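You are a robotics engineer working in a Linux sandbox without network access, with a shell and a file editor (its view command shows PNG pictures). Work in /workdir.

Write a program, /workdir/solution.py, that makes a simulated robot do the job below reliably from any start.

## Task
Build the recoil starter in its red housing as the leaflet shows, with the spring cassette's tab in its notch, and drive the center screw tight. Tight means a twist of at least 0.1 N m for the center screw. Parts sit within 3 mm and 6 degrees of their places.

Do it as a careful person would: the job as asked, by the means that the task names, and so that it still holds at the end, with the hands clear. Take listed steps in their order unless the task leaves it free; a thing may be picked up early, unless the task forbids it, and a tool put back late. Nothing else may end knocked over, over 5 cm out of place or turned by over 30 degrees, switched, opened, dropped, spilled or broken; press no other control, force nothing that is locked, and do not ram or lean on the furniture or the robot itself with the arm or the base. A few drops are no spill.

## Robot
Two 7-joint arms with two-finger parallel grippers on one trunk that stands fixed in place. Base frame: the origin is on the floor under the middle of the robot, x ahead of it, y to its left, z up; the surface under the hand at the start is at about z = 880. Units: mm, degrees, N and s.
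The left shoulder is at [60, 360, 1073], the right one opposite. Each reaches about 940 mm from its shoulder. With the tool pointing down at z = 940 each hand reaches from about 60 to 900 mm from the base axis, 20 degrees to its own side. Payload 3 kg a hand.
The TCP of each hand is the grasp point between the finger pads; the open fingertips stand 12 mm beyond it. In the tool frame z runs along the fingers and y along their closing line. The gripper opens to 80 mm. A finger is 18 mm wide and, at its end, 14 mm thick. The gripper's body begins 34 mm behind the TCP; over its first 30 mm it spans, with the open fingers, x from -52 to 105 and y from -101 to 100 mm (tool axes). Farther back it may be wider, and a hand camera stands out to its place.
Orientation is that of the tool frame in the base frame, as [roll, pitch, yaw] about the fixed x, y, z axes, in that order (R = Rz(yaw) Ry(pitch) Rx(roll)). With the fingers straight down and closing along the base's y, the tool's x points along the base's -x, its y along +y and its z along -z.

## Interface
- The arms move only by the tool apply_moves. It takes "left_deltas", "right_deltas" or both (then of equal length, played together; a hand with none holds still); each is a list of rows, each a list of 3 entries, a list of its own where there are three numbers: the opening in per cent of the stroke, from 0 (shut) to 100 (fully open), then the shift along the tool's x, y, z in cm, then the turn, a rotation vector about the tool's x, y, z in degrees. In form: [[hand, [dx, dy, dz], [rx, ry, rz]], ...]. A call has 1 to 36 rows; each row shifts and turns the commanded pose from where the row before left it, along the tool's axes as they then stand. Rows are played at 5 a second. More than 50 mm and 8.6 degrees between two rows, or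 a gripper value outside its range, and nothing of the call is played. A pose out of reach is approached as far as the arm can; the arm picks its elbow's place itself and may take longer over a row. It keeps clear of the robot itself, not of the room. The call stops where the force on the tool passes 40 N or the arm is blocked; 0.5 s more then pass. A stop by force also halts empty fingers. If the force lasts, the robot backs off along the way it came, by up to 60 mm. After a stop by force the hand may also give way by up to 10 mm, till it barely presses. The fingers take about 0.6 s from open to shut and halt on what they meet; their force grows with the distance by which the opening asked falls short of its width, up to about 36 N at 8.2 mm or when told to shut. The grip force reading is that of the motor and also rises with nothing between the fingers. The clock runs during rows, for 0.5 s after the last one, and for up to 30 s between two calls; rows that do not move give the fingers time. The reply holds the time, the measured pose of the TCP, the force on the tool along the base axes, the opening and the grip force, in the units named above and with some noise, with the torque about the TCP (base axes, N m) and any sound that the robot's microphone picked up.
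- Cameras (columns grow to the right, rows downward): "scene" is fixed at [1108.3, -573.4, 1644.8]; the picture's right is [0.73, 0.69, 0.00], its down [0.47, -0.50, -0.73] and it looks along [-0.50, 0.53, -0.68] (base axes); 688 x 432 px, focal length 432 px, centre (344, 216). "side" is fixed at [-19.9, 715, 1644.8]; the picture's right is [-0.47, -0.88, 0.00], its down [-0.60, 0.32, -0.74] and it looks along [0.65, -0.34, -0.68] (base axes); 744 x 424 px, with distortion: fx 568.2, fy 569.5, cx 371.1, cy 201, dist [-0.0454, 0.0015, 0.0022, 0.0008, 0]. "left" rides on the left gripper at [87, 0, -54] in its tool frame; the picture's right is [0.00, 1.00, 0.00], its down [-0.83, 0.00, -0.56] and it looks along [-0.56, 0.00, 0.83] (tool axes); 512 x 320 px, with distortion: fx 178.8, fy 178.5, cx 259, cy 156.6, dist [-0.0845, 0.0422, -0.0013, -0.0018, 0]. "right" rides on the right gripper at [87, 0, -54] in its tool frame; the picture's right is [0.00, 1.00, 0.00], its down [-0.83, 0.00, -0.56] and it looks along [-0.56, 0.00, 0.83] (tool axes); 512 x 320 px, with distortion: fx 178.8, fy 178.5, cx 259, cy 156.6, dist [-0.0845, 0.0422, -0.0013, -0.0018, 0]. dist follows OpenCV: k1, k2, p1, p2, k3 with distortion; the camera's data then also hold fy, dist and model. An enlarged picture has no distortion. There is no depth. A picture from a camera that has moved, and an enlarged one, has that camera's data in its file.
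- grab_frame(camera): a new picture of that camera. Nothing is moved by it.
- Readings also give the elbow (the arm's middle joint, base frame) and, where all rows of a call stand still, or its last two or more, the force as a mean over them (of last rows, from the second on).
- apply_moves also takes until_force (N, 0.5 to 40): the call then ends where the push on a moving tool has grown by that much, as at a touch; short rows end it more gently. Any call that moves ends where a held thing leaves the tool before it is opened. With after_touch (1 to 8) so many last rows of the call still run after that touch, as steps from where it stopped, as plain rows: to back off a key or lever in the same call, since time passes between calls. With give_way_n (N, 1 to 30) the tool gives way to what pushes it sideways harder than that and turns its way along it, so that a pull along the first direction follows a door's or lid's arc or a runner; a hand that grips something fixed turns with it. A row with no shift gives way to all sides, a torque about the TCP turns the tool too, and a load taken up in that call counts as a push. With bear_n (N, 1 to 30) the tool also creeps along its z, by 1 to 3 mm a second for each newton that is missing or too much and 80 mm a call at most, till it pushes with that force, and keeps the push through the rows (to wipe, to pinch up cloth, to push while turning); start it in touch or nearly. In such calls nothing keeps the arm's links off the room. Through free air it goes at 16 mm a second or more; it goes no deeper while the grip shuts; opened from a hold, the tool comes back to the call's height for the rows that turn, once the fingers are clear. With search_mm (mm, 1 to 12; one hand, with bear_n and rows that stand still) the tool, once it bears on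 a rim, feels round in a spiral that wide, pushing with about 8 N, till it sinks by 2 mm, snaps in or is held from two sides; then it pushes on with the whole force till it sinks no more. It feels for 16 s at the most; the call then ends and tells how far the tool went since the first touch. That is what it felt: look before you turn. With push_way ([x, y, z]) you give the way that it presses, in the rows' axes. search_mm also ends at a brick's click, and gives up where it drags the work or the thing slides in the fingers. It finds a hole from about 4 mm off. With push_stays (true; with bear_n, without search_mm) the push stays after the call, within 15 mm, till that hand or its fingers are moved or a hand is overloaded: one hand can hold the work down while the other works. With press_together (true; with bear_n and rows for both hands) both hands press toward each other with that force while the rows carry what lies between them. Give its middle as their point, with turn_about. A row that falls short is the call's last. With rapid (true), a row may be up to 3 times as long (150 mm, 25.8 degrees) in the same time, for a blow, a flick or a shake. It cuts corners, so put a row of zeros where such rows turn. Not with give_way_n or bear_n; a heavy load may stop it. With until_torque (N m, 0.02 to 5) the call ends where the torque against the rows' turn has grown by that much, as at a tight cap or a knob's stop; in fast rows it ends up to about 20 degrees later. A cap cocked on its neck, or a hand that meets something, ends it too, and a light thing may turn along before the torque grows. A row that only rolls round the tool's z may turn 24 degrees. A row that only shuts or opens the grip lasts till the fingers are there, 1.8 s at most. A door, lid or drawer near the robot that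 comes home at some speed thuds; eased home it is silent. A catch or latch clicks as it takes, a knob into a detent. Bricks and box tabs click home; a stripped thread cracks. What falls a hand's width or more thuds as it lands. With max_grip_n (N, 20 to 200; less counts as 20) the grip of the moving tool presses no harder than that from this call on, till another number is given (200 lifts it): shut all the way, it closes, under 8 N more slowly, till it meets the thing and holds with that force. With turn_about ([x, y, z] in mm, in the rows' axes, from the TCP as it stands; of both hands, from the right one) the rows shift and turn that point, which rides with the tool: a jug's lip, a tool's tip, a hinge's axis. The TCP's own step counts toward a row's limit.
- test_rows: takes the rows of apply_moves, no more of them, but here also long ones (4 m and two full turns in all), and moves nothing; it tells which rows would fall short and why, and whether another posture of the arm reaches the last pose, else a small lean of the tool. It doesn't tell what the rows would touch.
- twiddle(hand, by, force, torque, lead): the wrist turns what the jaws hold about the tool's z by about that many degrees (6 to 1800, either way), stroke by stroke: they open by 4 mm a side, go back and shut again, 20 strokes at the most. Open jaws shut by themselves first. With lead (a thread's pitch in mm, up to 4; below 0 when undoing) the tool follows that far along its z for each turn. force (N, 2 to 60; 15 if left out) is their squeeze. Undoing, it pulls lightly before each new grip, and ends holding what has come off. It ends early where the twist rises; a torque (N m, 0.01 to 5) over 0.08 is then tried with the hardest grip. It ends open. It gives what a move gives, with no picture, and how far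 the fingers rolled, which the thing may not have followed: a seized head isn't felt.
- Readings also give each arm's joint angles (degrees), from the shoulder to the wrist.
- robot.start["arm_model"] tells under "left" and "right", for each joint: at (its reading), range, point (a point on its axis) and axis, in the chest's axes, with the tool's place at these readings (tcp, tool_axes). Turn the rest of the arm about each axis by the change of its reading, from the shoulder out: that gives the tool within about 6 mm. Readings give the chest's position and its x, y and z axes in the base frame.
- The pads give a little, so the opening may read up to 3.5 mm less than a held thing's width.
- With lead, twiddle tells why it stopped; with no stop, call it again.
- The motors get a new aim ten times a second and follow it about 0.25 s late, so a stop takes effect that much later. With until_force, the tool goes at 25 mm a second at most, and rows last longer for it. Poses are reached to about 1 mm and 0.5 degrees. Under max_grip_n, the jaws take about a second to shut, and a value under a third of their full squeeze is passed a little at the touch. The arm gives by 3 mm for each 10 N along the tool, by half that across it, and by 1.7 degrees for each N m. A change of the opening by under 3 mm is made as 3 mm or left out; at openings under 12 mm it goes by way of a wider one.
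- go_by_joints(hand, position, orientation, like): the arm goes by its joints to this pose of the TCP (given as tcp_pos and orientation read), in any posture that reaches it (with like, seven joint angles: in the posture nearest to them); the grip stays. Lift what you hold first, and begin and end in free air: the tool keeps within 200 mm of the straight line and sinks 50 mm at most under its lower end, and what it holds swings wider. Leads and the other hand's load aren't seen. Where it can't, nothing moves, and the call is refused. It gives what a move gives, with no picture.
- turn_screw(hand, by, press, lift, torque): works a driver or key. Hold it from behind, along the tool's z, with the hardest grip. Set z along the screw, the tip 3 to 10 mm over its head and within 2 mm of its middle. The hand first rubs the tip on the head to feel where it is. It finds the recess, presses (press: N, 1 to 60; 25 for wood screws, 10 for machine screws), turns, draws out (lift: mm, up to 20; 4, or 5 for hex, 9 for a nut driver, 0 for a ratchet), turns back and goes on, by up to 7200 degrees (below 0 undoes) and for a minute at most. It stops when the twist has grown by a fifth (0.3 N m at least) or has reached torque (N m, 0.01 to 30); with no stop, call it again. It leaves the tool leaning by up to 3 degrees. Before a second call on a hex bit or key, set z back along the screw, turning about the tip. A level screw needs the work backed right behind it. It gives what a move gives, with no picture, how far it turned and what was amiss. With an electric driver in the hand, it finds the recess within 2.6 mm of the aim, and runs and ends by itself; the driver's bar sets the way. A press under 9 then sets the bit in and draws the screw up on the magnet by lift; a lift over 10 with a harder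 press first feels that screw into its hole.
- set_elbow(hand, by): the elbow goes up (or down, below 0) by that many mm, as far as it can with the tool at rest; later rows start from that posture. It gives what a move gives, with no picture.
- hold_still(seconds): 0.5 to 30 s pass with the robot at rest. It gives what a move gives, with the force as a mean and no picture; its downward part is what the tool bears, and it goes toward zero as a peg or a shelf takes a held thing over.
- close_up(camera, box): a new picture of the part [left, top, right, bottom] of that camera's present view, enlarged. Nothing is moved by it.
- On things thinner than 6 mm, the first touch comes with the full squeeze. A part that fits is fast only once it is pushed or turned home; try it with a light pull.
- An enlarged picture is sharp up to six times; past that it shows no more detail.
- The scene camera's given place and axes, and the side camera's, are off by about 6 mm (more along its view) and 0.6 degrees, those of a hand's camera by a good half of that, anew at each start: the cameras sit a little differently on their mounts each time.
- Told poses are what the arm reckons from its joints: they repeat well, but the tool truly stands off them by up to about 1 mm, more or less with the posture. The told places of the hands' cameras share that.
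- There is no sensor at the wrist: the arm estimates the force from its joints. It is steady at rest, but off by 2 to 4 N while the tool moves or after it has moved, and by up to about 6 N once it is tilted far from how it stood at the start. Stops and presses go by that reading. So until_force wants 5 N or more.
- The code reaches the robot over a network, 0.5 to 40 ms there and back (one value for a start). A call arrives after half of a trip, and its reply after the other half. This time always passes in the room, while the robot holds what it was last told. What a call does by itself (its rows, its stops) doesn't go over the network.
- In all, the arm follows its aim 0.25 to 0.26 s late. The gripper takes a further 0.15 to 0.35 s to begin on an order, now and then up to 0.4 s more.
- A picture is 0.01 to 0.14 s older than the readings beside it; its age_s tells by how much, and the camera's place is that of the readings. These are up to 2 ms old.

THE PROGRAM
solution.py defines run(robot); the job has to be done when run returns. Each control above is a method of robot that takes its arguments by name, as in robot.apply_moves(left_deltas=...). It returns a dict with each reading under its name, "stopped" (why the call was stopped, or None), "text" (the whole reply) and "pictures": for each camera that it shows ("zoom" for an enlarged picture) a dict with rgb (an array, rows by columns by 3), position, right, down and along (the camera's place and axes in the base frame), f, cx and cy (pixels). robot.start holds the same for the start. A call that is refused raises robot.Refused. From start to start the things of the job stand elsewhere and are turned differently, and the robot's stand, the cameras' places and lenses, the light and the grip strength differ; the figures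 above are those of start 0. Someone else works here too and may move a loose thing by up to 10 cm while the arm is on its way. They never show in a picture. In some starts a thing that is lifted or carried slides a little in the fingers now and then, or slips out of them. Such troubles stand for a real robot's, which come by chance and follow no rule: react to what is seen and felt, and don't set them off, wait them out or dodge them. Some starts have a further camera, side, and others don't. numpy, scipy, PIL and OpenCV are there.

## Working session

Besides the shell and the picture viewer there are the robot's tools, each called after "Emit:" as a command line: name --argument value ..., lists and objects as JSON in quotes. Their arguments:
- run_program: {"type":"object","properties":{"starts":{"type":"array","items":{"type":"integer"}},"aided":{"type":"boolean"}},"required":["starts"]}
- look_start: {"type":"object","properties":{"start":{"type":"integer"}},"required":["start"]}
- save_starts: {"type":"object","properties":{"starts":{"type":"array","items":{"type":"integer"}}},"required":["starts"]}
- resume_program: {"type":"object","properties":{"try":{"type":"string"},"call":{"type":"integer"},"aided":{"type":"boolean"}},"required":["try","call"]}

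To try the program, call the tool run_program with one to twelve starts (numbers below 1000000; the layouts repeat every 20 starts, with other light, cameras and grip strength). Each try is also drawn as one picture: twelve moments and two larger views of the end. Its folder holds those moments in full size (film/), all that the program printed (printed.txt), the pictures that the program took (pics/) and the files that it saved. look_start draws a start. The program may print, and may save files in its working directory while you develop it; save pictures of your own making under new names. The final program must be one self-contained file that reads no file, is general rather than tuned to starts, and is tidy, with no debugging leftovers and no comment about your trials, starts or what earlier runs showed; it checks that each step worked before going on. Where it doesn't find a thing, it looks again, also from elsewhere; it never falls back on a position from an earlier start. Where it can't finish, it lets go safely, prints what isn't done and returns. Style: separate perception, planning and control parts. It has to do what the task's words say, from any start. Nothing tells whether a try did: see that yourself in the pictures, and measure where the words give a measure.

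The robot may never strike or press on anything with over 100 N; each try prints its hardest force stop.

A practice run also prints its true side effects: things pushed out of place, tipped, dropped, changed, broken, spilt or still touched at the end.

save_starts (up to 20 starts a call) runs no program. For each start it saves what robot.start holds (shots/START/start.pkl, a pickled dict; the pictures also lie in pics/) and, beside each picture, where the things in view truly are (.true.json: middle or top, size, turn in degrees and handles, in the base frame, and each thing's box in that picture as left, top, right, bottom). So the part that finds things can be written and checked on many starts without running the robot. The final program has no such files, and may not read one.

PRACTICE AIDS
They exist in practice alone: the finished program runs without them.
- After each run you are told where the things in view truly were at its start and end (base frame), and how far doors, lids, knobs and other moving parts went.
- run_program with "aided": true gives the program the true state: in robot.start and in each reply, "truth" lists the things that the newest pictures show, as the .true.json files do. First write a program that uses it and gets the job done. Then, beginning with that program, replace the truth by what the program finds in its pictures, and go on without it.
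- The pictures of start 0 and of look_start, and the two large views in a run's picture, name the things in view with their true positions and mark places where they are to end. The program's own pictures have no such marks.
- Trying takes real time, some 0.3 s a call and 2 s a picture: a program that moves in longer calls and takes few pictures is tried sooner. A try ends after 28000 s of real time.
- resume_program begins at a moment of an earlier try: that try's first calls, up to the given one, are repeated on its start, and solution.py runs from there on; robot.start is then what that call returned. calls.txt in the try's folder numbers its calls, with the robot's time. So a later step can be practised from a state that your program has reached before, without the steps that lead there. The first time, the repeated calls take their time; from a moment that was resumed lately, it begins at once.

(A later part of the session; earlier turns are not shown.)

```bash
cd /workdir; cat dev/src/d_plan.py
```

```text
# ---------------------------------------------------------------------------
# Planning: what is where, and which poses the hands take
# ---------------------------------------------------------------------------

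TABLE_HEIGHT = 880.0
LOOKOUT_HEIGHT = 170.0   # of the TCP over the board, for searching
CLEAR_HEIGHT = 80.0      # over the board, an empty hand passes all of the kit
SIDE_ROOM = 280.0        # a looking hand keeps within this to either side of the housing, and so over the board
CROSSING = 150.0         # a hand goes this far into the other one's half at most
SPARE = 8.0              # the open fingers are this much wider than what they take
APPROACH = 28.0          # from this far off a grasp gets its last look
STAND_OFF = 110.0        # from this far off a hand goes straight to the other one
STROKE = 96.0            # the driver's turn at one go
TIGHT = 0.35             # the twist that the screw is seen to bear in the end
LEANS = [*range(-180, -30, 10), *range(-30, 30, 5), *range(30, 180, 10)]
PAD_SPOTS = lattice((0, -3, 3, -6, 6), (2.5, 4, 5.5, 8))  # off the pad's middle line, and back from its tip


@dataclass(eq=False)
class Item:
    """One thing on the bench: its seat on another thing, and where it was last seen."""
    part: Part
    base: object = None
    seat: np.ndarray = None
    pose: np.ndarray = None
    seated: bool = False
    doubtful: bool = False          # a look-alike would have shown as well
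    buried: bool = False            # it fell in beside the reel
    home: np.ndarray = None         # where it was first taken from
    whereabouts: np.ndarray = None  # where to begin searching when it is not at its pose
    refused: list = field(default_factory=list)  # tool poses from which it could not be taken
    nudged: list = field(default_factory=list)   # tool poses from which it was nudged
    mirages: list = field(default_factory=list)  # places where it seemed to be, but did not show to the hand that came for it

    @property
    def untouched(self):
        return self.home is None and not self.refused

    @property
    def middle(self):
        return point_in(self.pose, self.part.shape.middle)

    def goal(self, like, exact=False):
        """Its seated pose; of equivalent ones, the one nearest to the given pose.

        The exact one is where it would be if its base sat just right, too.
        """
        base = self.base
        goal = (base.goal(base.pose) if exact and base.base else base.pose) @ self.seat
        spin = azimuth((inverse(goal) @ levelled(like))[:3, 0])
        period = self.part.period
        return goal @ spun(round(spin / period) * period if period else spin)

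    def forget_if_doubtful(self):
        if self.pose is not None and self.doubtful:
            self.mirages.append(self.middle)
            self.pose = None

    def at_home(self):
        away = length(self.middle - point_in(self.home, self.part.shape.middle))
        return away < 20 and angle_between(axis(self.pose), axis(self.home)) < 12

    def sits(self):
        if self.base is None:
            return True
        goal = self.goal(self.pose)
        away = length(self.middle - point_in(goal, self.part.shape.middle))
        return away < 2 and difference(goal, self.pose)[1] < 4 and self.base.sits()


class Bench:
    """The things of the job, in the leaflet's order."""

    def __init__(self):
        self.housing = Item(HOUSING, seated=True)
        self.cassette = Item(CASSETTE, self.housing, pose(5 * UP))
        self.reel = Item(REEL, self.housing, pose(15 * UP))
        self.collar = Item(COLLAR, self.housing, pose(38 * UP))
        self.pawls = [Item(PAWL, self.reel, spun(spin) @ pose([*-PAWL_HOLE, 22.75])) for spin in (0, 180)]
        self.plate = Item(PLATE, self.housing, pose(48 * UP))
        self.screw = Item(SCREW, self.plate, pose(3 * UP))
        self.driver = Item(DRIVER)
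        self.layers = [[self.cassette], [self.reel], [self.collar, *self.pawls], [self.plate], [self.screw]]
        self.steps = sum(self.layers, [])
        self.items = [self.housing, *self.steps, self.driver]

    @property
    def level(self):
        """The height of the board."""
        return TABLE_HEIGHT if self.housing.pose is None else origin(self.housing.pose)[2]

    @property
    def table(self):
        return self.level - BOARD_THICKNESS * (self.housing.pose is not None)

    @property
    def top(self):
        """The height of what is built so far."""
        return max((origin(item.pose)[2] + item.part.shape.hull[:, 2].max() for item in self.items
                    if item.seated and item.pose is not None), default=self.level + CLEAR_HEIGHT)

    @property
    def ground(self):
        """The shapes and poses of the board and the table, once the housing has shown where they are."""
        return [] if self.housing.pose is None else [(shape, levelled(self.housing.pose)) for shape in (BOARD, RACKS, TABLE)]

    @property
    def thread_left(self):
        """The gap between the screw's head and the plate."""
        return max(0.0, origin(self.screw.pose)[2] + HEAD_UNDERSIDE - origin(self.plate.pose)[2] - PLATE_TOP)

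    @property
    def exposed(self):
        """The seated parts that others do not cover."""
        covered = [self.cassette] * self.reel.seated + [self.collar, *self.pawls] * self.plate.seated
        return [item for item in self.steps if item.seated and item not in covered]

    def above(self, item):
        """The parts that go in over this one, topmost first."""
        index = [item in layer for layer in self.layers].index(True)
        return sum(self.layers[index + 1:], [])[::-1]

    def may_be_inside(self, item):
        """Whether the item has been handled and is not known to be out of the housing."""
        return item.home is not None and (item.pose is None or length((item.middle - origin(self.housing.pose))[:2]) < WALL.radius)

    def beside_reel(self, item, frame):
        """Whether the item in this pose lies in the gap round the reel, too deep for the fingers."""
        if not self.reel.seated or item in self.layers[0] + self.layers[1]:
            return False
        points = placed(inverse(self.housing.pose) @ frame, item.part.shape.hull)
        return (length(points.mean(0)[:2]) < WALL.radius - 4
                and points[:, 2].min() < FLANGE_TOP - 4 and points[:, 2].max() < FLANGE_TOP + 6)

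    def is_twin(self, item, frame):
        """Whether another part of the item's kind is known to be at this pose."""
        middle = point_in(frame, item.part.shape.middle)
        return any(length(point_in(other, shape.middle) - middle) < 8 for shape, other in self.besides(item) if shape is item.part.shape)

    def share_out_pawls(self):
        """The pawl nearer to the housing goes in first."""
        poses = sorted((pawl.pose for pawl in self.pawls),
                       key=lambda frame: np.inf if frame is None else difference(frame, self.housing.pose)[0])
        for pawl, frame in zip(self.pawls, poses):
            pawl.pose = frame

    def besides(self, *left_out):
        """The shapes and poses of the known things, but for these."""
        return [(item.part.shape, item.pose) for item in self.items if item.pose is not None and item not in left_out]

    def update_assembly(self, item, frame):
        """Takes a new pose of one seated thing; the others shift with it."""
        shift = origin(frame) - origin(item.pose)
        for other in self.items:
            if other.seated:
                other.pose = shifted(other.pose, shift)
        item.pose = frame

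    def move_board(self, frame):
        """Takes a new pose of the housing; all on the board goes with it."""
        change = frame @ inverse(self.housing.pose)
        for item in self.items:
            item.pose, item.home = (None if old is None else change @ old for old in (item.pose, item.home))


class Reach:
    """What one arm can reach, from the robot's own model of it."""

    def __init__(self, start, side):
        model = start['arm_model'][side]
        joints, pointing = np.array(model['point']), np.array(model['tool_axes'])[2]
        wrist = joints[4] - model['tcp']
        self.shoulder = np.array(start['chest position']) + joints[0] @ np.array(start['chest axes'])
        self.side = np.sign(joints[0][1])
        self.span = length(joints[3] - joints[0]) + length(joints[4] - joints[3])
        self.wrist_back, self.wrist_aside = abs(wrist @ pointing), length(np.cross(wrist, pointing))
        self.sense = np.sign(np.dot(model['axis'][6], pointing))
        self.limits = model['range'][6]

    def _flange(self, position, pointing):
        """From the shoulder to the back of the hand, and its direction across the hand."""
        arm = position - self.wrist_back * pointing - self.shoulder
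        return arm, unit(arm - np.sum(arm * pointing, -1, keepdims=True) * pointing)

    def margin(self, tools):
        """How much farther the arm could stretch."""
        arm, outward = self._flange(origin(tools), axis(tools))
        return self.span - length(arm - self.wrist_aside * outward)

    def twist(self, tools):
        """About what the last joint reads."""
        outward = self._flange(origin(tools), axis(tools))[1]
        across = np.einsum('...i,...ij->...j', outward, tools[..., :3, :3]) * [-1, 1, 0]
        return wrapped(self.sense * azimuth(across), np.mean(self.limits))

    def can_twist(self, tools):
        twist = self.twist(tools)
        return (twist > self.limits[0] + 2) & (twist < self.limits[1] - 2)

    def tool(self, position, pointing, twist):
        outward = self._flange(position, pointing)[1]
        x = -heading(self.sense * twist)[:2] @ [outward, np.cross(pointing, outward)]
        frame = pose(position)
        frame[:3, :3] = np.column_stack([x, np.cross(pointing, x), pointing])
        return frame

    def strain(self, tools, rise=0.0):
        """A cost of holding the tool so and of rising from there; infinite out of reach."""
        margin = np.minimum(self.margin(tools), self.margin(shifted(tools, rise * UP)))
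        cost = (np.maximum(14 - margin, 0) / 8) ** 2 + (self.twist(tools) / 130) ** 2
        own_side = origin(tools)[..., 1] * self.side > -CROSSING
        return np.where((margin > 2) & own_side & self.can_twist(tools), cost, np.inf)

    def within(self, tool, margin=3):
        """The tool pose, drawn toward the shoulder until it is in reach."""
        while self.margin(tool) < margin:
            tool = shifted(tool, unit(self.shoulder - origin(tool)) * [2, 2, 0])
        return tool

    def viewpoint(self, point, height, aside, turn):
        """A tool pose at this height from which the camera sees the point clear of the fingers."""
        yaw = azimuth(point - self.shoulder) + turn
        position = np.array([*point[:2], height]) + heading(yaw + 90) * aside
        return self.within(pointing_down(position, yaw - aside / 3))

    def route(self, start, end, floor, load=np.zeros((0, 3))):
        """Poses from start to end on which the hand and its load stay above the floor and the wrist unwinds."""
        points = np.vstack([finger_points(FULL_OPENING), PALM_POINTS, load])
        twists = self.twist(start), self.twist(end)
        count = int(max(difference(start, end)[0] / 60, abs(twists[1] - twists[0]) / 24, angle_between(axis(start), axis(end)) / 12)) + 1
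        route = []
        for share in np.linspace(0, 1, count + 1):
            position, pointing, twist = ((1 - share) * a + share * b for a, b in
                                         ((origin(start), origin(end)), (axis(start), axis(end)), twists))
            tool = self.tool(position, unit(pointing), twist)
            tool = shifted(tool, max(0, floor - placed(tool, points)[:, 2].min()) * UP)
            route.append(self.within(tool, 20 if 0 < share < 1 else 3))
        return route + [end]


def clearance(tools, points, things, floor=-np.inf):
    """For each tool pose, the least gap of its points."""
    batches = (tools[first:first + 200] for first in range(0, len(tools), 200))
    return np.concatenate([[], *(gaps(placed(batch, points), things, floor).min(1) for batch in batches)])


def way_out(tools):
    """The steepest way up that leads along the pads."""
    closing = tools[..., :3, 1]
    return unit(UP - closing[..., 2:] * closing)


def crowding(first, second, widths):
    """For pairs of grasps on one part, a cost of the hands being so near each other; infinite if they touch."""
    costs = 0
    for relative, (own, other) in ((inverse(first) @ second, widths), (inverse(second) @ first, widths[::-1])):
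        hand = [(PALM, np.eye(4)), (finger_shape(own), FINGER_AXES)]
        fingers = clearance(relative, np.vstack([finger_points(other), finger_points(other + SPARE)]), hand)
        palm = clearance(relative, PALM_POINTS, hand)
        costs += np.where((fingers > 1) & (palm > 6), (np.maximum(4 - fingers, 0) / 1.4) ** 2, np.inf)
    return costs


class Grasps:
    """Grasps of one width on a part: a table of tool poses in the part's frame, and what each costs.

    If they go all round, each row is the one before it, turned on about the part's axis.
    """

    def __init__(self, part, width, tools, costs, all_round=False):
        self.width, self.tools, self.costs, self.all_round = width, tools, costs, all_round
        self.fingers, self.palm = (clearance(tools.reshape(-1, 4, 4), points, [(part.shape, np.eye(4))]).reshape(tools.shape[:2])
                                   for points in (finger_points(width + 6), PALM_POINTS))

    def costs_at(self, frame, things, floor, spare, steepest, wanted):
        """A cost for each wanted grasp with the part in this pose; infinite where the hand has no room."""
        tools = frame @ self.tools
        tilts = angle_between(axis(tools), -UP)
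        fingers, palm = np.where(wanted & (tilts <= steepest), self.fingers, 0), self.palm.copy()
        for room, points, height in ((fingers, finger_points(self.width + spare), 0), (palm, PALM_POINTS, 0),
                                     (fingers, finger_points(self.width), 0), (fingers, finger_points(self.width + spare), 12)):
            can = (fingers > 0.2) & (palm > 4)
            room[can] = np.minimum(room[can], clearance(shifted(tools[can], height * way_out(tools[can])), points, things, floor))
        overhang = (tools[..., 0, :3] @ PALM_POINTS.T).max(-1)
        cramped = (np.maximum(3 - fingers, 0) / 1.4) ** 2 + ((10 - palm) / 4) ** 2 + (np.maximum(overhang - 60, 0) / 50) ** 2
        return np.where((fingers > 0.2) & (palm > 4), self.costs + (tilts / 12) ** 2 + cramped, np.inf)


@cache
def jaw_grasps(part, jaw):
    """All grasps by one jaw of a part."""
    closings = heading(np.arange(0, 360, 15)) if jaw.direction is None else np.outer((1, -1), jaw.direction)
    pointing = X if abs(closings[0, 2]) > 0.9 else -UP
    square = pose(np.tile(jaw.point, (len(closings), 1)))
    square[:, :3, :3] = np.stack(np.broadcast_arrays(np.cross(closings, pointing), closings, pointing), -1)
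< truncated lines 298-358 >
...he fingers go on down after a touch


def cheapest(options):
    return min((option for option in options if np.isfinite(option.cost)), key=lambda option: option.cost, default=None)


class Planner:
    def __init__(self, start, bench):
        self.bench = bench
        self.reach = {side: Reach(start, side) for side in ('left', 'right')}

    def nearer_arm(self, point):
        return min(self.reach, key=lambda side: length(point - self.reach[side].shoulder))

    def beyond(self, point, room):
        """By how much the point lies farther to the left, or below 0 to the right, than this from the housing."""
        aside = point[1] - (0 if self.bench.housing.pose is None else origin(self.bench.housing.pose)[1])
        return aside - np.clip(aside, -room, room)

    def in_reach(self, point):
        return (point[0] > 300 and abs(self.beyond(point, SIDE_ROOM)) < 170
                and any(reach.margin(pointing_down(point)) > -40 for reach in self.reach.values()))

    @property
    def straight_ahead(self):
        return np.mean([reach.shoulder + 0.9 * reach.span * X for reach in self.reach.values()], 0)

    @property
    def open_spot(self):
        """A place on the table, before the board, where both hands have room."""
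        return np.array([origin(self.bench.housing.pose)[0] - 225, self.straight_ahead[1], self.bench.table])

    def free_spot(self, item):
        """The place by the open spot where no other thing lies."""
        spots, room = self.open_spot + np.outer((0, 1, -1, 2, -2), 80 * Y), 60
        for other in self.bench.items:
            if other is not item and other.pose is not None:
                room = np.minimum(room, length(spots - other.middle) - other.part.shape.radius)
        return spots[np.argmax(room)]

    def parking(self, side):
        reach = self.reach[side]
        return pointing_down([reach.shoulder[0] + 470, reach.shoulder[1] - reach.side * 50, self.bench.level + 200])

    def retreat(self, side):
        """A place farther back and higher up than the parking place."""
        return shifted(self.parking(side), [-120, self.reach[side].side * 30, 130])

    def intrudes(self, side, tool):
        """Whether a hand in this pose is far into the other one's half."""
        return np.min(placed(tool, PALM_POINTS)[:, 1] * self.reach[side].side) < -200

    def lookouts(self, centre):
        """Places over which to search, from the centre outward, as far as an arm gets."""
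        spots = np.array([*centre[:2], self.bench.level]) + lattice((0, -150, -300), (0, -190, 190, -380, 380, -570, 570), (0,))
        spots = [spot for spot in spots if spot[0] > 350 and abs(self.beyond(spot, SIDE_ROOM)) < 130]
        return sorted(spots, key=lambda spot: length((spot - centre)[:2]))

    def viewpoint(self, side, point, height, aside):
        """A tool pose for a view of the point, turned round it as far as it takes to see past the housing's wall."""
        reach, housing = self.reach[side], self.bench.housing.pose
        tools = [reach.viewpoint(point, self.bench.level + height, aside, turn) for turn in (0, 40, -40, 80, -80, 120, -120, 160, -160)]
        for tool in tools if housing is not None else ():
            local = inverse(housing) @ tool
            hidden = WALL.hides(placed(inverse(housing), point + 4 * heading(np.arange(0, 360, 90))), point_in(local, CAMERA_PLACE))
            if hidden.sum() < 2 and (tool is tools[0] or reach.can_twist(tool) and placed(local, PALM_POINTS)[:, 0].max() < 130):
                return tool
        return tools[0]

    def obstacles(self, item):
        return self.bench.besides(item) + [(shape, levelled(self.bench.housing.pose)) for shape in (BOARD, RACKS, KEEP_OUT)]

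    def floor_under(self, item, frame):
        return min(self.bench.level, lowest(item.part.at_rest(frame), frame))

    def choices(self, item, grasps, frame, spare, steepest, rise, wanted=True):
        """For each arm that can, what it costs to hold the item by these grasps in this pose and to rise from there."""
        strains = {side: reach.strain(frame @ grasps.tools, rise) for side, reach in self.reach.items()}
        wanted = wanted & np.isfinite(list(strains.values())).any(0)
        costs = grasps.costs_at(frame, self.obstacles(item), self.floor_under(item, frame), spare, steepest, wanted)
        choices = [Choice(side, grasps, costs + strain, np.zeros(costs.shape)) for side, strain in strains.items()]
        return [choice for choice in choices if choice.possible.any()]

    def takings(self, item, kinds, frame):
        """The choices for taking the item from this pose; what has failed before costs more."""
        rise = max(APPROACH, item.seated * (item.part.entry + 10))
        choices = [choice for grasps in kinds for choice in self.choices(item, grasps, frame, SPARE, 48, rise)]
        for choice, tool in itertools.product(choices, item.refused):
            distance, angle = difference(tool, (frame @ choice.grasps.tools).reshape(-1, 4, 4))
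            choice.costs += 6 * np.exp(-(distance / 4) ** 2 - (angle / 25) ** 2).reshape(choice.costs.shape)
        return choices

    def leavings(self, item, goal, steepest):
        """The choices for leaving the item at the goal."""
        rise = max(self.bench.top + 8 - lowest(item.part.shape, goal), 15)
        choices = [choice for grasps in firm_grasps(item.part) for choice in self.choices(item, grasps, goal, 5, steepest, rise)]
        for choice in choices:
            if item.part.period == 0 and choice.grasps.all_round:
                costs = choice.costs
                choice.spins = (costs.argmin(0) - np.arange(len(costs))[:, None]) * 360 / len(costs)
                choice.costs = np.broadcast_to(costs.min(0), costs.shape)
        return choices

    @staticmethod
    def transfer(takings, leavings, goal):
        """The best way for one hand to bring an item to the goal, if there is one."""
        options = []
        for taking, leaving in itertools.product(takings, leavings):
            if (taking.side, taking.grasps) == (leaving.side, leaving.grasps):
                costs, grasps = taking.costs + leaving.costs, taking.grasps
                best = np.unravel_index(costs.argmin(), costs.shape)
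                options.append(Transfer(taking.side, grasps.tools[best], grasps.width, goal @ spun(leaving.spins[best]), costs[best]))
        return cheapest(options)

    def meeting(self, grasps):
        """The best pose for a part that both hands hold by these grasps, over the open spot, and its cost."""
        across = swing(axis(grasps['right']) - axis(grasps['left']), Y)
        frames = pose(self.open_spot * [1, 1, 0], np.outer(np.arange(0, 360, 10), Y)) @ pose(turn=across)
        depths = np.min([placed(frames @ grasp, PALM_POINTS)[..., 2].min(1) for grasp in grasps.values()], 0)
        frames = shifted(frames, np.outer(self.bench.level + 30 - np.minimum(depths, -30), UP))
        costs = -depths / 50
        for side, grasp in grasps.items():
            reach, tools = self.reach[side], frames @ grasp
            costs += reach.strain(tools) + (angle_between(axis(tools), -UP) / 40) ** 2
            costs += ((reach.twist(tools) - np.mean(reach.limits)) / 110) ** 6
        return frames[costs.argmin()], costs.min()

    def relay(self, takings, leavings, goal):
        """The best way for one hand to take an item and pass it to the other, if there is one."""
        options = []
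        for first, second in itertools.product(takings, leavings):
            if first.side == second.side:
                continue
            gives, takes = first.grasps.tools[first.possible], second.grasps.tools[second.possible]
            costs = first.costs[first.possible][:, None] + second.costs[second.possible]
            costs[axis(gives) @ axis(takes).T > -0.25] = np.inf
            i, k = np.divmod(np.argsort(costs, axis=None)[:min(4000, np.isfinite(costs).sum())], len(takes))
            costs = costs[i, k] + crowding(gives[i], takes[k], (first.grasps.width, second.grasps.width))
            for best in np.argsort(costs)[:min(40, np.isfinite(costs).sum())]:
                give, take, spin = gives[i[best]], takes[k[best]], second.spins[second.possible][k[best]]
                frame, cost = self.meeting({first.side: give, second.side: take})
                options.append(Transfer(first.side, give, first.grasps.width, frame, cost + costs[best],
                                        Transfer(second.side, take, second.grasps.width, goal @ spun(spin), 0)))
        return cheapest(options)

    def delivery(self, item):
        """How the item gets to its seat: by one hand if that is easy, else from hand to hand."""
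        goal = item.goal(item.pose)
        choices = self.takings(item, firm_grasps(item.part), item.pose), self.leavings(item, goal, 30)
        direct = self.transfer(*choices, goal)
        return direct if direct and direct.cost < 35 else self.relay(*choices, goal) or direct

    def homing(self, item):
        """The best way for one hand to lay the item back where it came from, if there is one."""
        takings = self.takings(item, firm_grasps(item.part), item.pose)
        return self.transfer(takings, self.leavings(item, item.home, 48), item.home)

    def removal(self, item):
        """The best way to lay the item on the open spot so that it comes to rest there, if there is one."""
        part, spot, options = item.part, self.free_spot(item), []
        takings = self.takings(item, firm_grasps(part) + makeshift_grasps(part, item.pose), item.pose)
        limit = min((taking.costs.min() for taking in takings), default=0) + 25
        turns = [(0 * UP, 60)]
        for (rank, rest), tilt in itertools.product(enumerate(part.bare_rests), (0, 15, 30)):
            turn = swing(item.pose[:3, :3] @ rest, UP)
            turns.append((turn - unit(turn) * min(tilt, length(turn)), 5 * rank + tilt / 3))
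        for (turn, drawback), yaw in itertools.product(turns, range(30, 360, 60)):
            frame = spun(yaw) @ pose(turn=turn) @ item.pose
            goal = shifted(frame, spot - [*point_in(frame, part.shape.middle)[:2], lowest(part.shape, frame)])
            if part is DRIVER and self.driving(goal) is None:
                drawback += 50
            for taking in (taking for taking in takings if taking.costs.min() < limit):
                option = self.transfer([taking], self.choices(item, taking.grasps, goal, 5, 48, 50, taking.costs < limit), goal)
                if option:
                    options.append(replace(option, cost=option.cost + drawback, shrink=option.width - 2.5))
        return cheapest(options)

    @staticmethod
    def nudge_starts(item, bearing):
        """Where shut fingers stand to push the item this way, or to drag it by its top: tool pose, press and cost."""
        body, way, tips = placed(item.pose, item.part.shape.hull), heading(bearing), finger_points(0)
        crest = body[body[:, 2] > body[:, 2].max() - 1.5].mean(0)
        for yaw in bearing + np.arange(0, 360, 90):
            for aside, height in itertools.product((0, -5, 5, -10, 10), (1.5, 6)):
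                tool = pointing_down([*item.middle[:2], body[:, 2].min() + FINGERTIP + height] + aside * heading(bearing + 90), yaw)
                behind = (body @ way).min() - (placed(tool, tips[tips[:, 2] > 0]) @ way).max() - 2
                yield shifted(tool, behind * way), -1, (aside / 3) ** 2 + 2 * height
            for ahead in (0, 4, 8):
                yield pointing_down(crest + ahead * way + (FINGERTIP - 4) * UP, yaw), 1.5, 15 + ahead

    def nudge(self, item):
        """The best straight stroke with shut fingers that brings the item into the open, if there is one."""
        things, pitfalls = self.obstacles(item), [(REEL_GAP, self.bench.housing.pose)] * self.bench.reel.seated
        body, hand = placed(item.pose, item.part.shape.hull[::5]), np.vstack([finger_points(0), PALM_POINTS])
        surroundings = item.middle + np.vstack([heading(np.arange(0, 360, 20)) * radius for radius in range(12, 48, 5)])
        runs, options = np.arange(0, 81, 4), []
        for bearing in range(0, 360, 15):
            shifts = pose(np.outer(runs, heading(bearing)))
            blocked = np.mean(gaps(placed(shifts, body), things + pitfalls) < -1, 1)
            cramped = np.mean(gaps(placed(shifts, surroundings), things) < 0, 1)
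            drawback = (400 * np.maximum.accumulate(blocked) + 100 * (blocked + cramped) + runs / 60
                        + length(item.middle + origin(shifts) - self.open_spot) / 15)
            for tool, press, cost in self.nudge_starts(item, bearing):
                clear = clearance(shifts @ tool, hand, things, self.bench.table) > 0.8
                cost += sum(10 * np.exp(-(difference(tool, tried)[0] / 6) ** 2) for tried in item.nudged)
                for side, reach in self.reach.items() if clear[0] else ():
                    costs = np.maximum.accumulate(np.where(clear, reach.strain(shifts @ tool, 20), np.inf))
                    costs += np.maximum(20 - reach.margin(shifts @ pointing_down(item.middle)), 0) / 4
                    costs = np.where(runs > 10, costs + drawback + cost, np.inf)
                    options.append(Transfer(side, inverse(item.pose) @ tool, 0, shifts[costs.argmin()] @ item.pose, costs.min(), press=press))
        return cheapest(options)

    def over_screw(self, side):
        """The upright tool pose whose fingertips go round the screw's head."""
        head = point_in(self.bench.screw.pose, (HEAD_UNDERSIDE + 1.3) * UP)
        return pointing_down(head + FINGERTIP * UP, azimuth(head - self.reach[side].shoulder))

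    def driving(self, frame):
        """The best way to take the driver from this pose and stand it on the screw, at the start of a stroke."""
        head, options = point_in(self.bench.screw.pose, HEAD_TOP * UP), []
        for taking in self.takings(self.bench.driver, [jaw_grasps(DRIVER, DRIVING_JAW)], frame):
            reach, costs = self.reach[taking.side], taking.costs
            grasp = taking.grasps.tools[np.unravel_index(costs.argmin(), costs.shape)]
            yaw = azimuth(head - reach.shoulder) - 15 * reach.side + STROKE / 2
            goal = pose(head) @ spun(yaw - azimuth(axis(grasp)))
            strain = reach.strain(goal @ spun([0, -STROKE]) @ grasp, 20).sum()
            options.append(Transfer(taking.side, grasp, DRIVING_JAW.width, goal, costs.min() + strain))
        return cheapest(options)

    def side_views(self, side, point):
        """Two tool poses from which a hand sees a point that the other hand stands over."""
        reach = self.reach[side]
        bearings = azimuth(reach.shoulder - point) - reach.side * np.array([15, 52])
        return [reach.within(pointing_down(point + heading(bearing) * away + 80 * UP, bearing + 180, 12))
                for bearing, away in zip(bearings, (160, 190))]
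```

```bash
cd /workdir; sed -n 296,362p dev/src/d_plan.py; cat /tmp/v.py; cat dev/plans.py
```

```text
    square = pose(np.tile(jaw.point, (len(closings), 1)))
    square[:, :3, :3] = np.stack(np.broadcast_arrays(np.cross(closings, pointing), closings, pointing), -1)
    lean, offset, depth = np.array([(lean, *spot) for lean in LEANS if abs(lean) <= jaw.lean for spot in PAD_SPOTS]).T
    tools = square[:, None] @ pose(turn=np.outer(lean, Y)) @ pose(np.outer(offset, X) + np.outer(depth - FINGERTIP, UP))
    costs = jaw.cost + ((8 - depth) / 3.5) ** 2 + (offset / 3.5) ** 2
    return Grasps(part, jaw.width, tools, costs, jaw.direction is None)


def firm_grasps(part):
    return [jaw_grasps(part, jaw) for jaw in part.jaws]


def makeshift_grasps(part, frame):
    """Pinches from above on whatever of the part comes between the pads, good enough to move it aside."""
    leans = pose(turn=[lean for lean in lattice(*[range(-45, 46, 15)] * 2, (0,)) if length(lean) < 48])
    turns = inverse(frame) @ (leans[:, None] @ pointing_down(0 * UP, np.arange(0, 360, 15))).reshape(-1, 4, 4)
    turns = moved_to(turns, part.shape.middle)
    body = placed(inverse(turns), part.shape.hull)
    x, y, z = np.moveaxis(body, -1, 0).copy()
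    found = []
    for offset, depth in lattice(np.linspace(-1, 1, 11) * (part.shape.radius + 2), (3.5, 5.5, 8, 12, 18, 24)):
        aside = np.abs(x - offset)
        tip = np.min(z, 1, where=aside < 8.7, initial=1e3) + depth
        rim, ends, spots, slips = np.maximum(aside - 8.7, z - tip[:, None]), [], [], []
        for across in (y, -y):
            ends.append(np.max(across, 1, where=rim < 0, initial=-1e3))
            slips.append(ends[-1] - np.max(across, 1, where=rim < -1.5, initial=-2e3))
            touching = (rim < 0) & (across > ends[-1][:, None] - 0.8)
            spots.append(np.einsum('ij,ijk->ik', touching, body) / (touching.sum(1)[:, None] + 1e-9))
        tools = turns @ pose(np.column_stack([offset + 0 * tip, (ends[0] - ends[1]) / 2, tip - FINGERTIP]))
        costs = (12 + (angle_between(spots[0] - spots[1], Y) / 10) ** 2 + 10 * np.max(slips, 0) ** 2
                 + (offset / 15) ** 2 + 12 / depth)
        found.append((tools, costs, np.ceil((ends[0] + ends[1]) / 3) * 3))
    tools, costs, widths = map(np.concatenate, zip(*found))
    good = (costs < 60) & (widths > 3) & (widths <= FULL_OPENING - SPARE)
    return [Grasps(part, width, tools[None, good & (widths == width)], costs[good & (widths == width)])
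            for width in np.unique(widths[good])]


@dataclass
class Choice:
    """What some grasps cost one arm, with the part in one pose; a round part may be spun for them."""
    side: str
    grasps: Grasps
    costs: np.ndarray
    spins: np.ndarray

    @property
    def possible(self):
        return np.isfinite(self.costs)


@dataclass
class Transfer:
    """How a part gets from where it is to a goal: by which arm, held how, and let go in which pose."""
    side: str
    grasp: np.ndarray
    width: float
    goal: np.ndarray
    cost: float
    onward: object = None  # how the other hand goes on with it from that goal
    shrink: float = 4      # by how much the fingers may shut farther than the width
    press: float = 0       # of a nudge: how far the fingers go on down after a touch


def cheapest(options):
    return min((option for option in options if np.isfinite(option.cost)), key=lambda option: option.cost, default=None)
__name__ = 'x'
exec(open('/workdir/dev/plans.py').read())
for n, rest, dyaw, r in ((4, -UP, 90, 64.5), (6, UP, 0, 65), (6, X+.17*UP, 0, 65), (2, X, 90, 65)):
    for a in (0, 70, 180, 250):
        b = bench(1); P = Planner(start, b); it = b.steps[n]
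        it.home = it.pose
        it.pose = lie(it.part, rest, np.array([768, -20]) + r * heading(a)[:2], 0, 894)
        long = it.pose[:3, 0] if it.part is PAWL else axis(it.pose)
        want = a + 90 if it.part is not COLLAR else a
        if abs(long[2]) < 0.9: it.pose = turned(it.pose, (want - azimuth(long)) * UP, it.middle)
        t = time.time(); rem = P.removal(it); t1 = time.time(); nu = P.nudge(it)
        vp = [round(float(azimuth(-P.viewpoint(P.nearer_arm(it.middle), it.middle, 92, s)[:3, 0]))) for s in (-55, 55)]
        print(it.part.name, a, 'gap %.1f' % gaps(placed(it.pose, it.part.shape.hull), b.besides(it)).min(), 'removal', rem and (rem.width, round(rem.cost)), 'nudge', nu and (nu.side, nu.press, round(nu.cost), (origin(nu.goal) - origin(it.pose))[:2].round()), 'views', vp, '%.0f %.0f s' % (t1 - t, time.time() - t1))
exec(open('/workdir/dev/lib.py').read())
import time
start=pickle.load(open('shots/0/start.pkl','rb'))
def bench(n):
    b=Bench(); b.housing.pose=pose((768,-20,889))
    homes=[pose((788,271,889),54*UP),pose((768,162,889),20*UP),pose((838,-210,889)),pose((761.5,-172,902)),pose((761.5,-220,902)),pose((840,-300,889)),pose((768,-270,893))]
    for k,(i,h) in enumerate(zip(b.steps,homes)):
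        i.pose=h
        if k<n: i.pose=i.goal(h); i.seated=True
    b.driver.pose=pose((693,-348,896),(-67.3,-67,-71))
    return b
def lie(part,rest,xy,yaw,z=889):
    T=spun(yaw)@pose(turn=swing(unit(rest),UP)); return unspun(part,shifted(T,np.array([*xy,z])-[*point_in(T,part.mark[1])[:2],lowest(part.shape,T)]))
if __name__=='__main__':
  for n,rest,xy,yaw in [(2,UP,(838,-210),0),(3,Y,(755,-117),0),(3,-Y,(810,-150),100),(4,-UP,(730,-150),50),(6,X+.17*UP,(810,-200),30),(6,X+.17*UP,(730,-250),120),(6,-UP,(810,-200),0),(2,X,(830,-170),20),(5,-UP,(830,-250),0)]:
    b=bench(n); P=Planner(start,b); it=b.steps[n]; it.pose=lie(it.part,rest,xy,yaw)
    t=time.time(); p=P.delivery(it); print(it.part.name,rest,xy,'%.1fs'%(time.time()-t))
    if p is None: print('   NONE'); continue
    tilt=lambda T: angle_between(axis(T),-UP).round()
    print('   ',p.side,p.width,'cost %.1f'%p.cost,'tilt',tilt(it.pose@p.grasp),'twist',P.reach[p.side].twist(it.pose@p.grasp).round(),P.reach[p.side].twist(p.goal@p.grasp).round(),'tcp',origin(p.grasp),axis(p.goal@p.grasp),origin(p.goal))
    if p.onward:
        o=p.onward; print('   ',o.side,o.width,'tilt',tilt(o.goal@o.grasp),'twist',P.reach[o.side].twist(p.goal@o.grasp).round(),P.reach[o.side].twist(o.goal@o.grasp).round(),'tcp',origin(o.grasp),axis(p.goal@o.grasp),'angle',angle_between(axis(p.grasp),axis(o.grasp)).round(),'crowd',crowding(p.grasp[None],o.grasp[None],(p.width,o.width)))
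```

```bash
cd /workdir; sed -n 1,420p dev/src/e_control.py
```

```text
# ---------------------------------------------------------------------------
# Control: the arms, and the steps of the job
# ---------------------------------------------------------------------------

PATIENCE = 30     # for the setbacks in one step
LIKELY = 0.3      # a wide view's likeness that is worth a closer look
PLAUSIBLE = 0.42  # the support at which a thing may be what is looked for
DISTINCT = 0.56   # the support that no look-alike reaches
CERTAIN = 0.5     # the support at which a thing that is followed is believed to be there
FAINT = 0.35      # below this support, it is not where it was expected
ASIDES = (-55, 55)
OUT_OF_REACH = 'out of reach'
PECKS = np.vstack([np.zeros(3), 0.7 * heading(np.array([0, 120, 240])), 1.3 * heading(np.array([60, 180, 300]))])


class Setback(Exception):
    """Something went wrong that another attempt may mend."""
    weight = 1


class Stuck(Setback):
    """A thing cannot be found, or cannot be got at."""
    weight = 6

    def __init__(self, item, trouble):
        super().__init__(f'the {item.part.name} {trouble}')
        self.item = item


class Unfinished(Exception):
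    """The job cannot go on."""


class Body:
    """The robot, with the newest of each of its readings."""

    def __init__(self, robot):
        self.robot, self.readings = robot, dict(robot.start)

    def call(self, control, **arguments):
        try:
            reply = getattr(self.robot, control)(**arguments)
        except self.robot.Refused as refusal:
            raise Setback(f'{control} was refused: {refusal}') from refusal
        self.readings.update(reply)
        return reply


@dataclass
class Hold:
    """What a hand holds: its pose in the tool frame, the opening on it, and where it came from."""
    item: Item
    frame: np.ndarray
    opening: float
    source: np.ndarray


class Arm:
    """One arm with its gripper and its camera."""

    def __init__(self, body, side):
        self.body, self.side = body, side
        self.lens = body.robot.start['pictures'][side]
        self.told_mount = inverse(self.pose) @ camera_pose(self.lens)
        self.mount, self.white = self.told_mount, None
        self.aim, self.gap, self.hold = self.pose, self.opening, None

    def reading(self, name):
        return self.body.readings[f'{self.side}_{name}']

    @property
    def pose(self):
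        turn = Rotation.from_euler('xyz', self.reading('orientation'), degrees=True)
        return pose(self.reading('tcp_pos'), turn.as_rotvec(degrees=True))

    @property
    def opening(self):
        return self.reading('opening')

    def row(self, shift=(0, 0, 0), turn=(0, 0, 0)):
        return [float(min(100, 100 * self.gap / FULL_OPENING)), [float(v) / 10 for v in shift], [float(v) for v in turn]]

    def play(self, rows, end=None, **options):
        """Plays rows that lead to this end and tells why they stopped, if they did; a lost load is a setback."""
        reply = self.body.call('apply_moves', **{f'{self.side}_deltas': rows}, **options)
        end = self.aim if end is None else end
        short, off = OUT_OF_REACH in reply['text'], max(difference(end, self.pose)) > 4
        stopped = reply['stopped'] or (OUT_OF_REACH if short and off else None)
        self.aim = self.pose if stopped or short or off or 'bear_n' in options else end
        if self.hold and (self.opening < self.hold.opening - 4 or 'left the tool' in (stopped or '')):
            item, self.hold = self.hold.item, None
            item.pose = None
            item.whereabouts = origin(self.pose)
            self.grip(self.opening + SPARE)
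            raise Setback(f'the {item.part.name} slipped out of the fingers')
        return stopped

    def move(self, *tools, step=40.0, swing=8.0, **options):
        """Goes through these tool poses in straight lines; the step and the swing are per row."""
        while tools:
            tools = [tool for leg in zip((self.aim, *tools), tools) for tool in between(*leg, step, swing)]
            chunk, tools = tools[:36], tools[36:]
            changes = [inverse(start) @ end for start, end in zip((self.aim, *chunk), chunk)]
            stopped = self.play([self.row(origin(change), turn_of(change)) for change in changes], chunk[-1], **options)
            if stopped:
                return stopped
        return None

    def shift(self, offset, **options):
        return self.move(shifted(self.aim, offset), **options)

    def rise(self, height):
        """Goes straight up by this much, however hard the tool was pushed down before."""
        tool = shifted(self.pose, height * UP)
        for _ in range(3):
            if origin(self.pose)[2] < origin(tool)[2] - 4:
                self.move(tool, step=2)

    def settle(self, tool, point=FINGERTIP * UP):
        """Goes to a pose and works off the error at one point of the tool.

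        Each correction comes with a small rise, which frees the joints' friction.
        """
        if self.move(tool, step=5, until_force=15):
            self.shift(5 * UP)
            raise Setback(f'the {self.side} hand met something')
        for _ in range(5):
            miss, turn = point_in(tool, point) - point_in(self.pose, point), turn_of(tool @ inverse(self.pose))
            if length(miss[:2]) < 0.25 and abs(miss[2]) < 0.6 and length(turn) < 0.6:
                break
            better = shifted(turned(self.aim, 0.7 * turn * (length(turn) > 0.3), point_in(self.aim, point)), 0.7 * miss)
            self.move(shifted(better, 3 * UP), better)
        if difference(self.pose, tool)[0] > 3:
            raise Setback(f'the {self.side} hand did not get to its place')
        self.aim = tool

    def grip(self, gap, **options):
        """Opens or shuts the fingers and waits till they stand still."""
        self.gap = gap
        for _ in range(4):
            before = self.opening
            self.play([self.row()] * 3, **options)
            if abs(self.opening - before) < 0.3 or abs(self.opening - gap) < 1:
                break

    def pause(self):
        """Stands still for a moment, and so notices a lost load."""
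        self.play([self.row()])

    def release(self, gap):
        self.hold = None
        self.grip(gap)

    def twiddle(self, turns, lead):
        """Turns what stands between the fingers; tells whether it became too hard."""
        reply = self.body.call('twiddle', hand=self.side, by=float(360 * turns), lead=lead, force=15)
        self.aim, self.gap = self.pose, self.opening
        return 'too hard' in reply['text']

    @property
    def wound_up(self):
        """Whether the upper arm has turned over, which leaves the shoulder little room to move."""
        return abs(self.reading('joint angles')[2]) > 75

    def unwind(self, tool):
        """Goes by the joints to this pose, in the posture that the arm had at first."""
        orientation = Rotation.from_matrix(tool[:3, :3]).as_euler('xyz', degrees=True)
        self.body.call('go_by_joints', hand=self.side, position=origin(tool).tolist(), orientation=orientation.tolist(),
                       like=list(self.body.robot.start[f'{self.side}_joint angles']))
        self.aim = self.pose

    @property
    def torque(self):
        """The twist on the hand about the vertical."""
        return self.reading('moment')[2]

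    def picture(self, point, radius):
        """An enlarged picture of what is round a point."""
        local = point_in(inverse(self.pose @ self.mount), point)
        flat = np.clip(local[:2] / max(local[2], 20), -1.3, 1.3)
        k1, k2 = self.lens.get('dist', (0, 0))[:2]
        centre = [self.lens['cx'], self.lens['cy']] + self.lens['f'] * flat * (1 + k1 * flat @ flat + k2 * (flat @ flat) ** 2)
        size = np.array(self.lens['rgb'].shape[1::-1])
        half = size / 2 * np.clip(2 * radius * self.lens['f'] * np.hypot(1, flat[1]) / max(local[2], 20) / size[1], 1 / 6, 1)
        centre = np.clip(centre, half, size - half)
        box = [int(round(value)) for value in (*(centre - half), *(centre + half))]
        return self.body.call('close_up', camera=self.side, box=box)['pictures']['zoom']

    @property
    def fingers(self):
        """The fingers, as things that block a view."""
        return [(finger_shape(self.opening), self.pose @ FINGER_AXES)]

    def view(self, point, radius):
        picture = self.picture(point, radius)
        return View(picture, camera_pose(picture) @ inverse(self.told_mount) @ self.mount, self.white, self.fingers)

    def calibrate(self):
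        """Learns from the fingers how the camera sits; tells whether they showed well."""
        pictures, openings = [], []
        for gap, sides in ((76, (-44, 44)), (18, (0,))):
            self.grip(gap)
            pictures += [self.picture(point_in(self.pose, (0, side, 2)), 16.5) for side in sides]
            openings += [self.opening] * len(sides)
        self.mount, self.white, support = calibrate(pictures, openings, self.told_mount)
        self.gap = FULL_OPENING
        return support > CERTAIN


class Crew:
    """Both arms, on routes over the kit and out of each other's way."""

    def __init__(self, robot):
        self.body, self.bench = Body(robot), Bench()
        self.planner = Planner(robot.start, self.bench)
        self.arms = {side: Arm(self.body, side) for side in self.planner.reach}

    def reach(self, arm):
        return self.planner.reach[arm.side]

    def other(self, arm):
        return next(other for other in self.arms.values() if other is not arm)

    def nearer(self, point):
        return self.arms[self.planner.nearer_arm(point)]

    def cross(self, arm, tool):
        """Rises, crosses over to a tool pose and sinks to it; tells why it stopped, if it did."""
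        load = placed(arm.hold.frame, arm.hold.item.part.shape.hull) if arm.hold else np.zeros((0, 3))
        route = self.reach(arm).route(arm.aim, tool, self.bench.top + 10, load)
        pace = {'step': 25, 'swing': 5} if arm.hold else {}
        for leg, options in ((route[:1], {'step': 15}), (route[1:-1], pace), (route[-1:], {'step': 10})):
            stopped = sum(difference(arm.aim, leg[-1])) > 1.5 and arm.move(*leg, **options)
            if stopped:
                return stopped
        return None

    def travel(self, arm, tool, alone=True):
        """Goes to a tool pose; where the arm falls short, it draws in and goes on from there."""
        if alone:
            self.park(self.other(arm), self.planner.intrudes(arm.side, tool))
        if alone and not arm.hold:
            self.unwind(arm)
        for _ in range(3):
            stopped = self.cross(arm, tool)
            if stopped != OUT_OF_REACH:
                break
            arm.move(self.reach(arm).within(shifted(arm.aim, 10 * UP), 30), step=10)
            self.unwind(arm)
        if stopped:
            arm.shift(30 * UP, step=5)
            raise Setback(f'the {arm.side} hand was stopped on its way')

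    def unwind(self, arm):
        """Gives a wound-up arm its plain posture again, well away from everything."""
        if arm.wound_up:
            retreat = self.planner.retreat(arm.side)
            self.cross(arm, retreat)
            if origin(arm.pose)[2] > self.bench.level + 160:
                with suppress(Setback):
                    arm.unwind(retreat)

    def park(self, arm, far=False):
        places = [self.planner.retreat(arm.side)] if far else [self.planner.parking(arm.side), self.planner.retreat(arm.side)]
        if all(difference(arm.aim, place)[0] > 30 for place in places):
            self.travel(arm, places[0], alone=False)


class Scout:
    """Moves the cameras about, and keeps the bench's poses up to date."""

    def __init__(self, crew):
        self.crew, self.bench, self.planner = crew, crew.bench, crew.planner

    def calibrate(self):
        for arm in self.crew.arms.values():
            for yaw, lean in ((0, -30), (40, -10), (-40, -10)):
                self.crew.travel(arm, pointing_down(origin(self.planner.parking(arm.side)), yaw, lean), alone=False)
                if arm.calibrate():
                    break

    def views(self, arm, point, radii, height=CLEAR_HEIGHT + FINGERTIP, asides=ASIDES):
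        """Views of a point, of each radius, from each side."""
        views = []
        for aside in np.subtract(asides, self.planner.beyond(point, SIDE_ROOM - np.ptp(asides) / 2)):
            self.crew.travel(arm, self.planner.viewpoint(arm.side, point, height, aside))
            views += [arm.view(point, radius) for radius in radii]
        return views

    def overview(self, spot):
        return self.views(self.crew.nearer(spot), spot, [130], LOOKOUT_HEIGHT, [0])[0]

    def examine(self, item, frame, tidy):
        """Has a close look at what seems to be the item in this pose."""
        part, middle = item.part, point_in(frame, item.part.shape.middle)
        views = self.views(self.crew.nearer(middle), middle, [min(part.shape.radius + 15, 115)])
        found = identify(part, tidy, views, frame, self.bench.besides(item), self.bench.ground)
        if part is HOUSING:
            found.pose = oriented_housing(views, found.pose)
        if any(length(mirage - middle) < part.shape.radius + 20 for mirage in item.mirages):
            found.support -= 0.15
        found.support += 0.15 * self.bench.beside_reel(item, found.pose) - self.bench.is_twin(item, found.pose)
        return found

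    def pick_out(self, item, views, tidy):
        """Examines what looks most like the item in these wide views; returns the best fit."""
        bench, best = self.bench, Fit(None, 0.0)
        guesses = [pair for view in views for pair in guess(item.part, tidy, view, bench.table, bench.besides(item), bench.ground)
                   if pair[1] > LIKELY and self.planner.in_reach(origin(pair[0]))]
        for frame, _ in sorted(guesses, key=lambda pair: -pair[1])[:6]:
            with suppress(Setback):
                best = max(best, self.examine(item, frame, tidy))
            if best.support > DISTINCT:
                break
        return best

    def search(self, item, spots, tidy=False):
        """Looks over these spots until the item is found.

        The longer that takes, the less support will do; but a sighting far from where the item was lost counts less.
        """
        item.pose, best = None, Fit(None, 0.0)
        for count, spot in enumerate(spots):
            with suppress(Setback):
                found = self.pick_out(item, [self.overview(spot)], tidy)
                if found.pose is not None and item.whereabouts is not None:
                    found.support -= np.clip((length((origin(found.pose) - item.whereabouts)[:2]) - 150) / 1500, 0, 0.1)
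                best = max(best, found)
            if best.support > max(DISTINCT - 0.025 * count, PLAUSIBLE):
                item.pose, item.doubtful = best.pose, best.support < DISTINCT
                return
        item.mirages = []
        raise Stuck(item, 'is nowhere to be seen')

    def locate(self, item):
        """Finds the item where it was last seen, or else round about."""
        if item.seated and self.confirm(item):
            return
        if item.pose is not None:
            if not item.doubtful:
                item.whereabouts = item.middle
            found = self.examine(item, item.pose, item.untouched)
            stayed = length(point_in(found.pose, item.part.shape.middle) - item.middle) < 4
            if found.support > (PLAUSIBLE if stayed else DISTINCT):
                item.pose = found.pose
                return
        self.search(item, self.planner.lookouts(origin(self.bench.housing.pose) if item.whereabouts is None else item.whereabouts))

    def survey(self):
        """Finds the housing, and then what lies beside it, from large to small."""
        picture = self.crew.body.robot.start['pictures']['scene']
        hints = guess(HOUSING, True, View(picture, camera_pose(picture), np.full(3, 200)), TABLE_HEIGHT, [], [])
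        spots = [origin(frame) for frame, _ in hints if self.planner.in_reach(origin(frame))]
        self.search(self.bench.housing, spots[:2] + self.planner.lookouts(self.planner.straight_ahead), True)
        views = [self.overview(origin(self.bench.housing.pose) + side * 200 * Y) for side in (1, -1)]
        for item in sorted(self.bench.items[1:], key=lambda item: -item.part.shape.radius):
            found = self.pick_out(item, views, True)
            item.pose = found.pose if found.support > PLAUSIBLE else None
        self.bench.share_out_pawls()

    def refit_base(self, item, views, frame):
        """Measures what the item sits on or is to sit on, with the item in this pose."""
        base, others = item.base, [*self.bench.besides(item.base, item), (item.part.shape, frame)]
        found = track(base.part.shape, views, levelled(base.pose), others, (1.5, 1.5, 0.3, 1.5 * bool(base.part.period)))
        if found.support < CERTAIN:
            raise Setback(f'the {base.part.name} is no longer where it was')
        self.bench.update_assembly(base, found.pose)

    def inspect(self, item):
        """Measures an item that was put on its seat, and what it sits on; tells whether it showed there."""
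        part, housing, views = item.part, self.bench.housing, []
        for aside in ASIDES:
            pair = self.views(self.crew.nearer(item.middle), item.middle, (part.shape.radius + 10, 88), asides=[aside])
            align(pair, HOUSING.shape, housing.pose, self.bench.besides(housing))
            views += pair
        if item.base is not housing:
            self.refit_base(item, views, item.pose)
        others = self.bench.besides(item)
        found = track(part.at_rest(item.pose), views, item.pose, others, (1.5, 2, 2, 3 * bool(part.period)))
        found = respun(part, views, found, others)
        item.pose = found.pose
        return found.support > CERTAIN

    def confirm(self, item):
        """Looks whether the item sits in its place."""
        item.seated = True
        try:
            item.seated = self.inspect(item) and item.sits()
        except Setback:
            item.seated = False
        return item.seated

    def recheck(self):
        """After a mishap, looks whether the housing is where it was, and whether all that shows in it still sits."""
        housing = self.bench.housing
        found = self.examine(housing, housing.pose, True)
        if found.support > DISTINCT and sum(difference(found.pose, housing.pose)) > 3:
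            self.bench.move_board(found.pose)
        for item in self.bench.exposed:
            self.confirm(item)

    def measure_held(self, arm, views, slack):
        item = arm.hold.item
        found = track(item.part.shape, views, arm.pose @ arm.hold.frame, self.bench.besides(item), slack)
        if found.support > FAINT:
            arm.hold.frame = inverse(arm.pose) @ found.pose

    def measure_fit(self, arm):
        """With an item held over its seat, measures both."""
        item = arm.hold.item
        frame = arm.pose @ arm.hold.frame
        views = [arm.view(origin(frame), max(item.part.shape.radius + 8, 22)),
                 arm.view(item.base.middle * [1, 1, 0] + origin(item.goal(frame)) * UP, min(item.base.part.shape.radius + 5, 85))]
        self.measure_held(arm, views, (1.2, 1, 2, 2 * (item.part.period > 0)))
        self.refit_base(item, views, arm.pose @ arm.hold.frame)

    def measure_bit(self, arm):
        """With the other hand's camera, measures the held driver's tip against the screw's head."""
```

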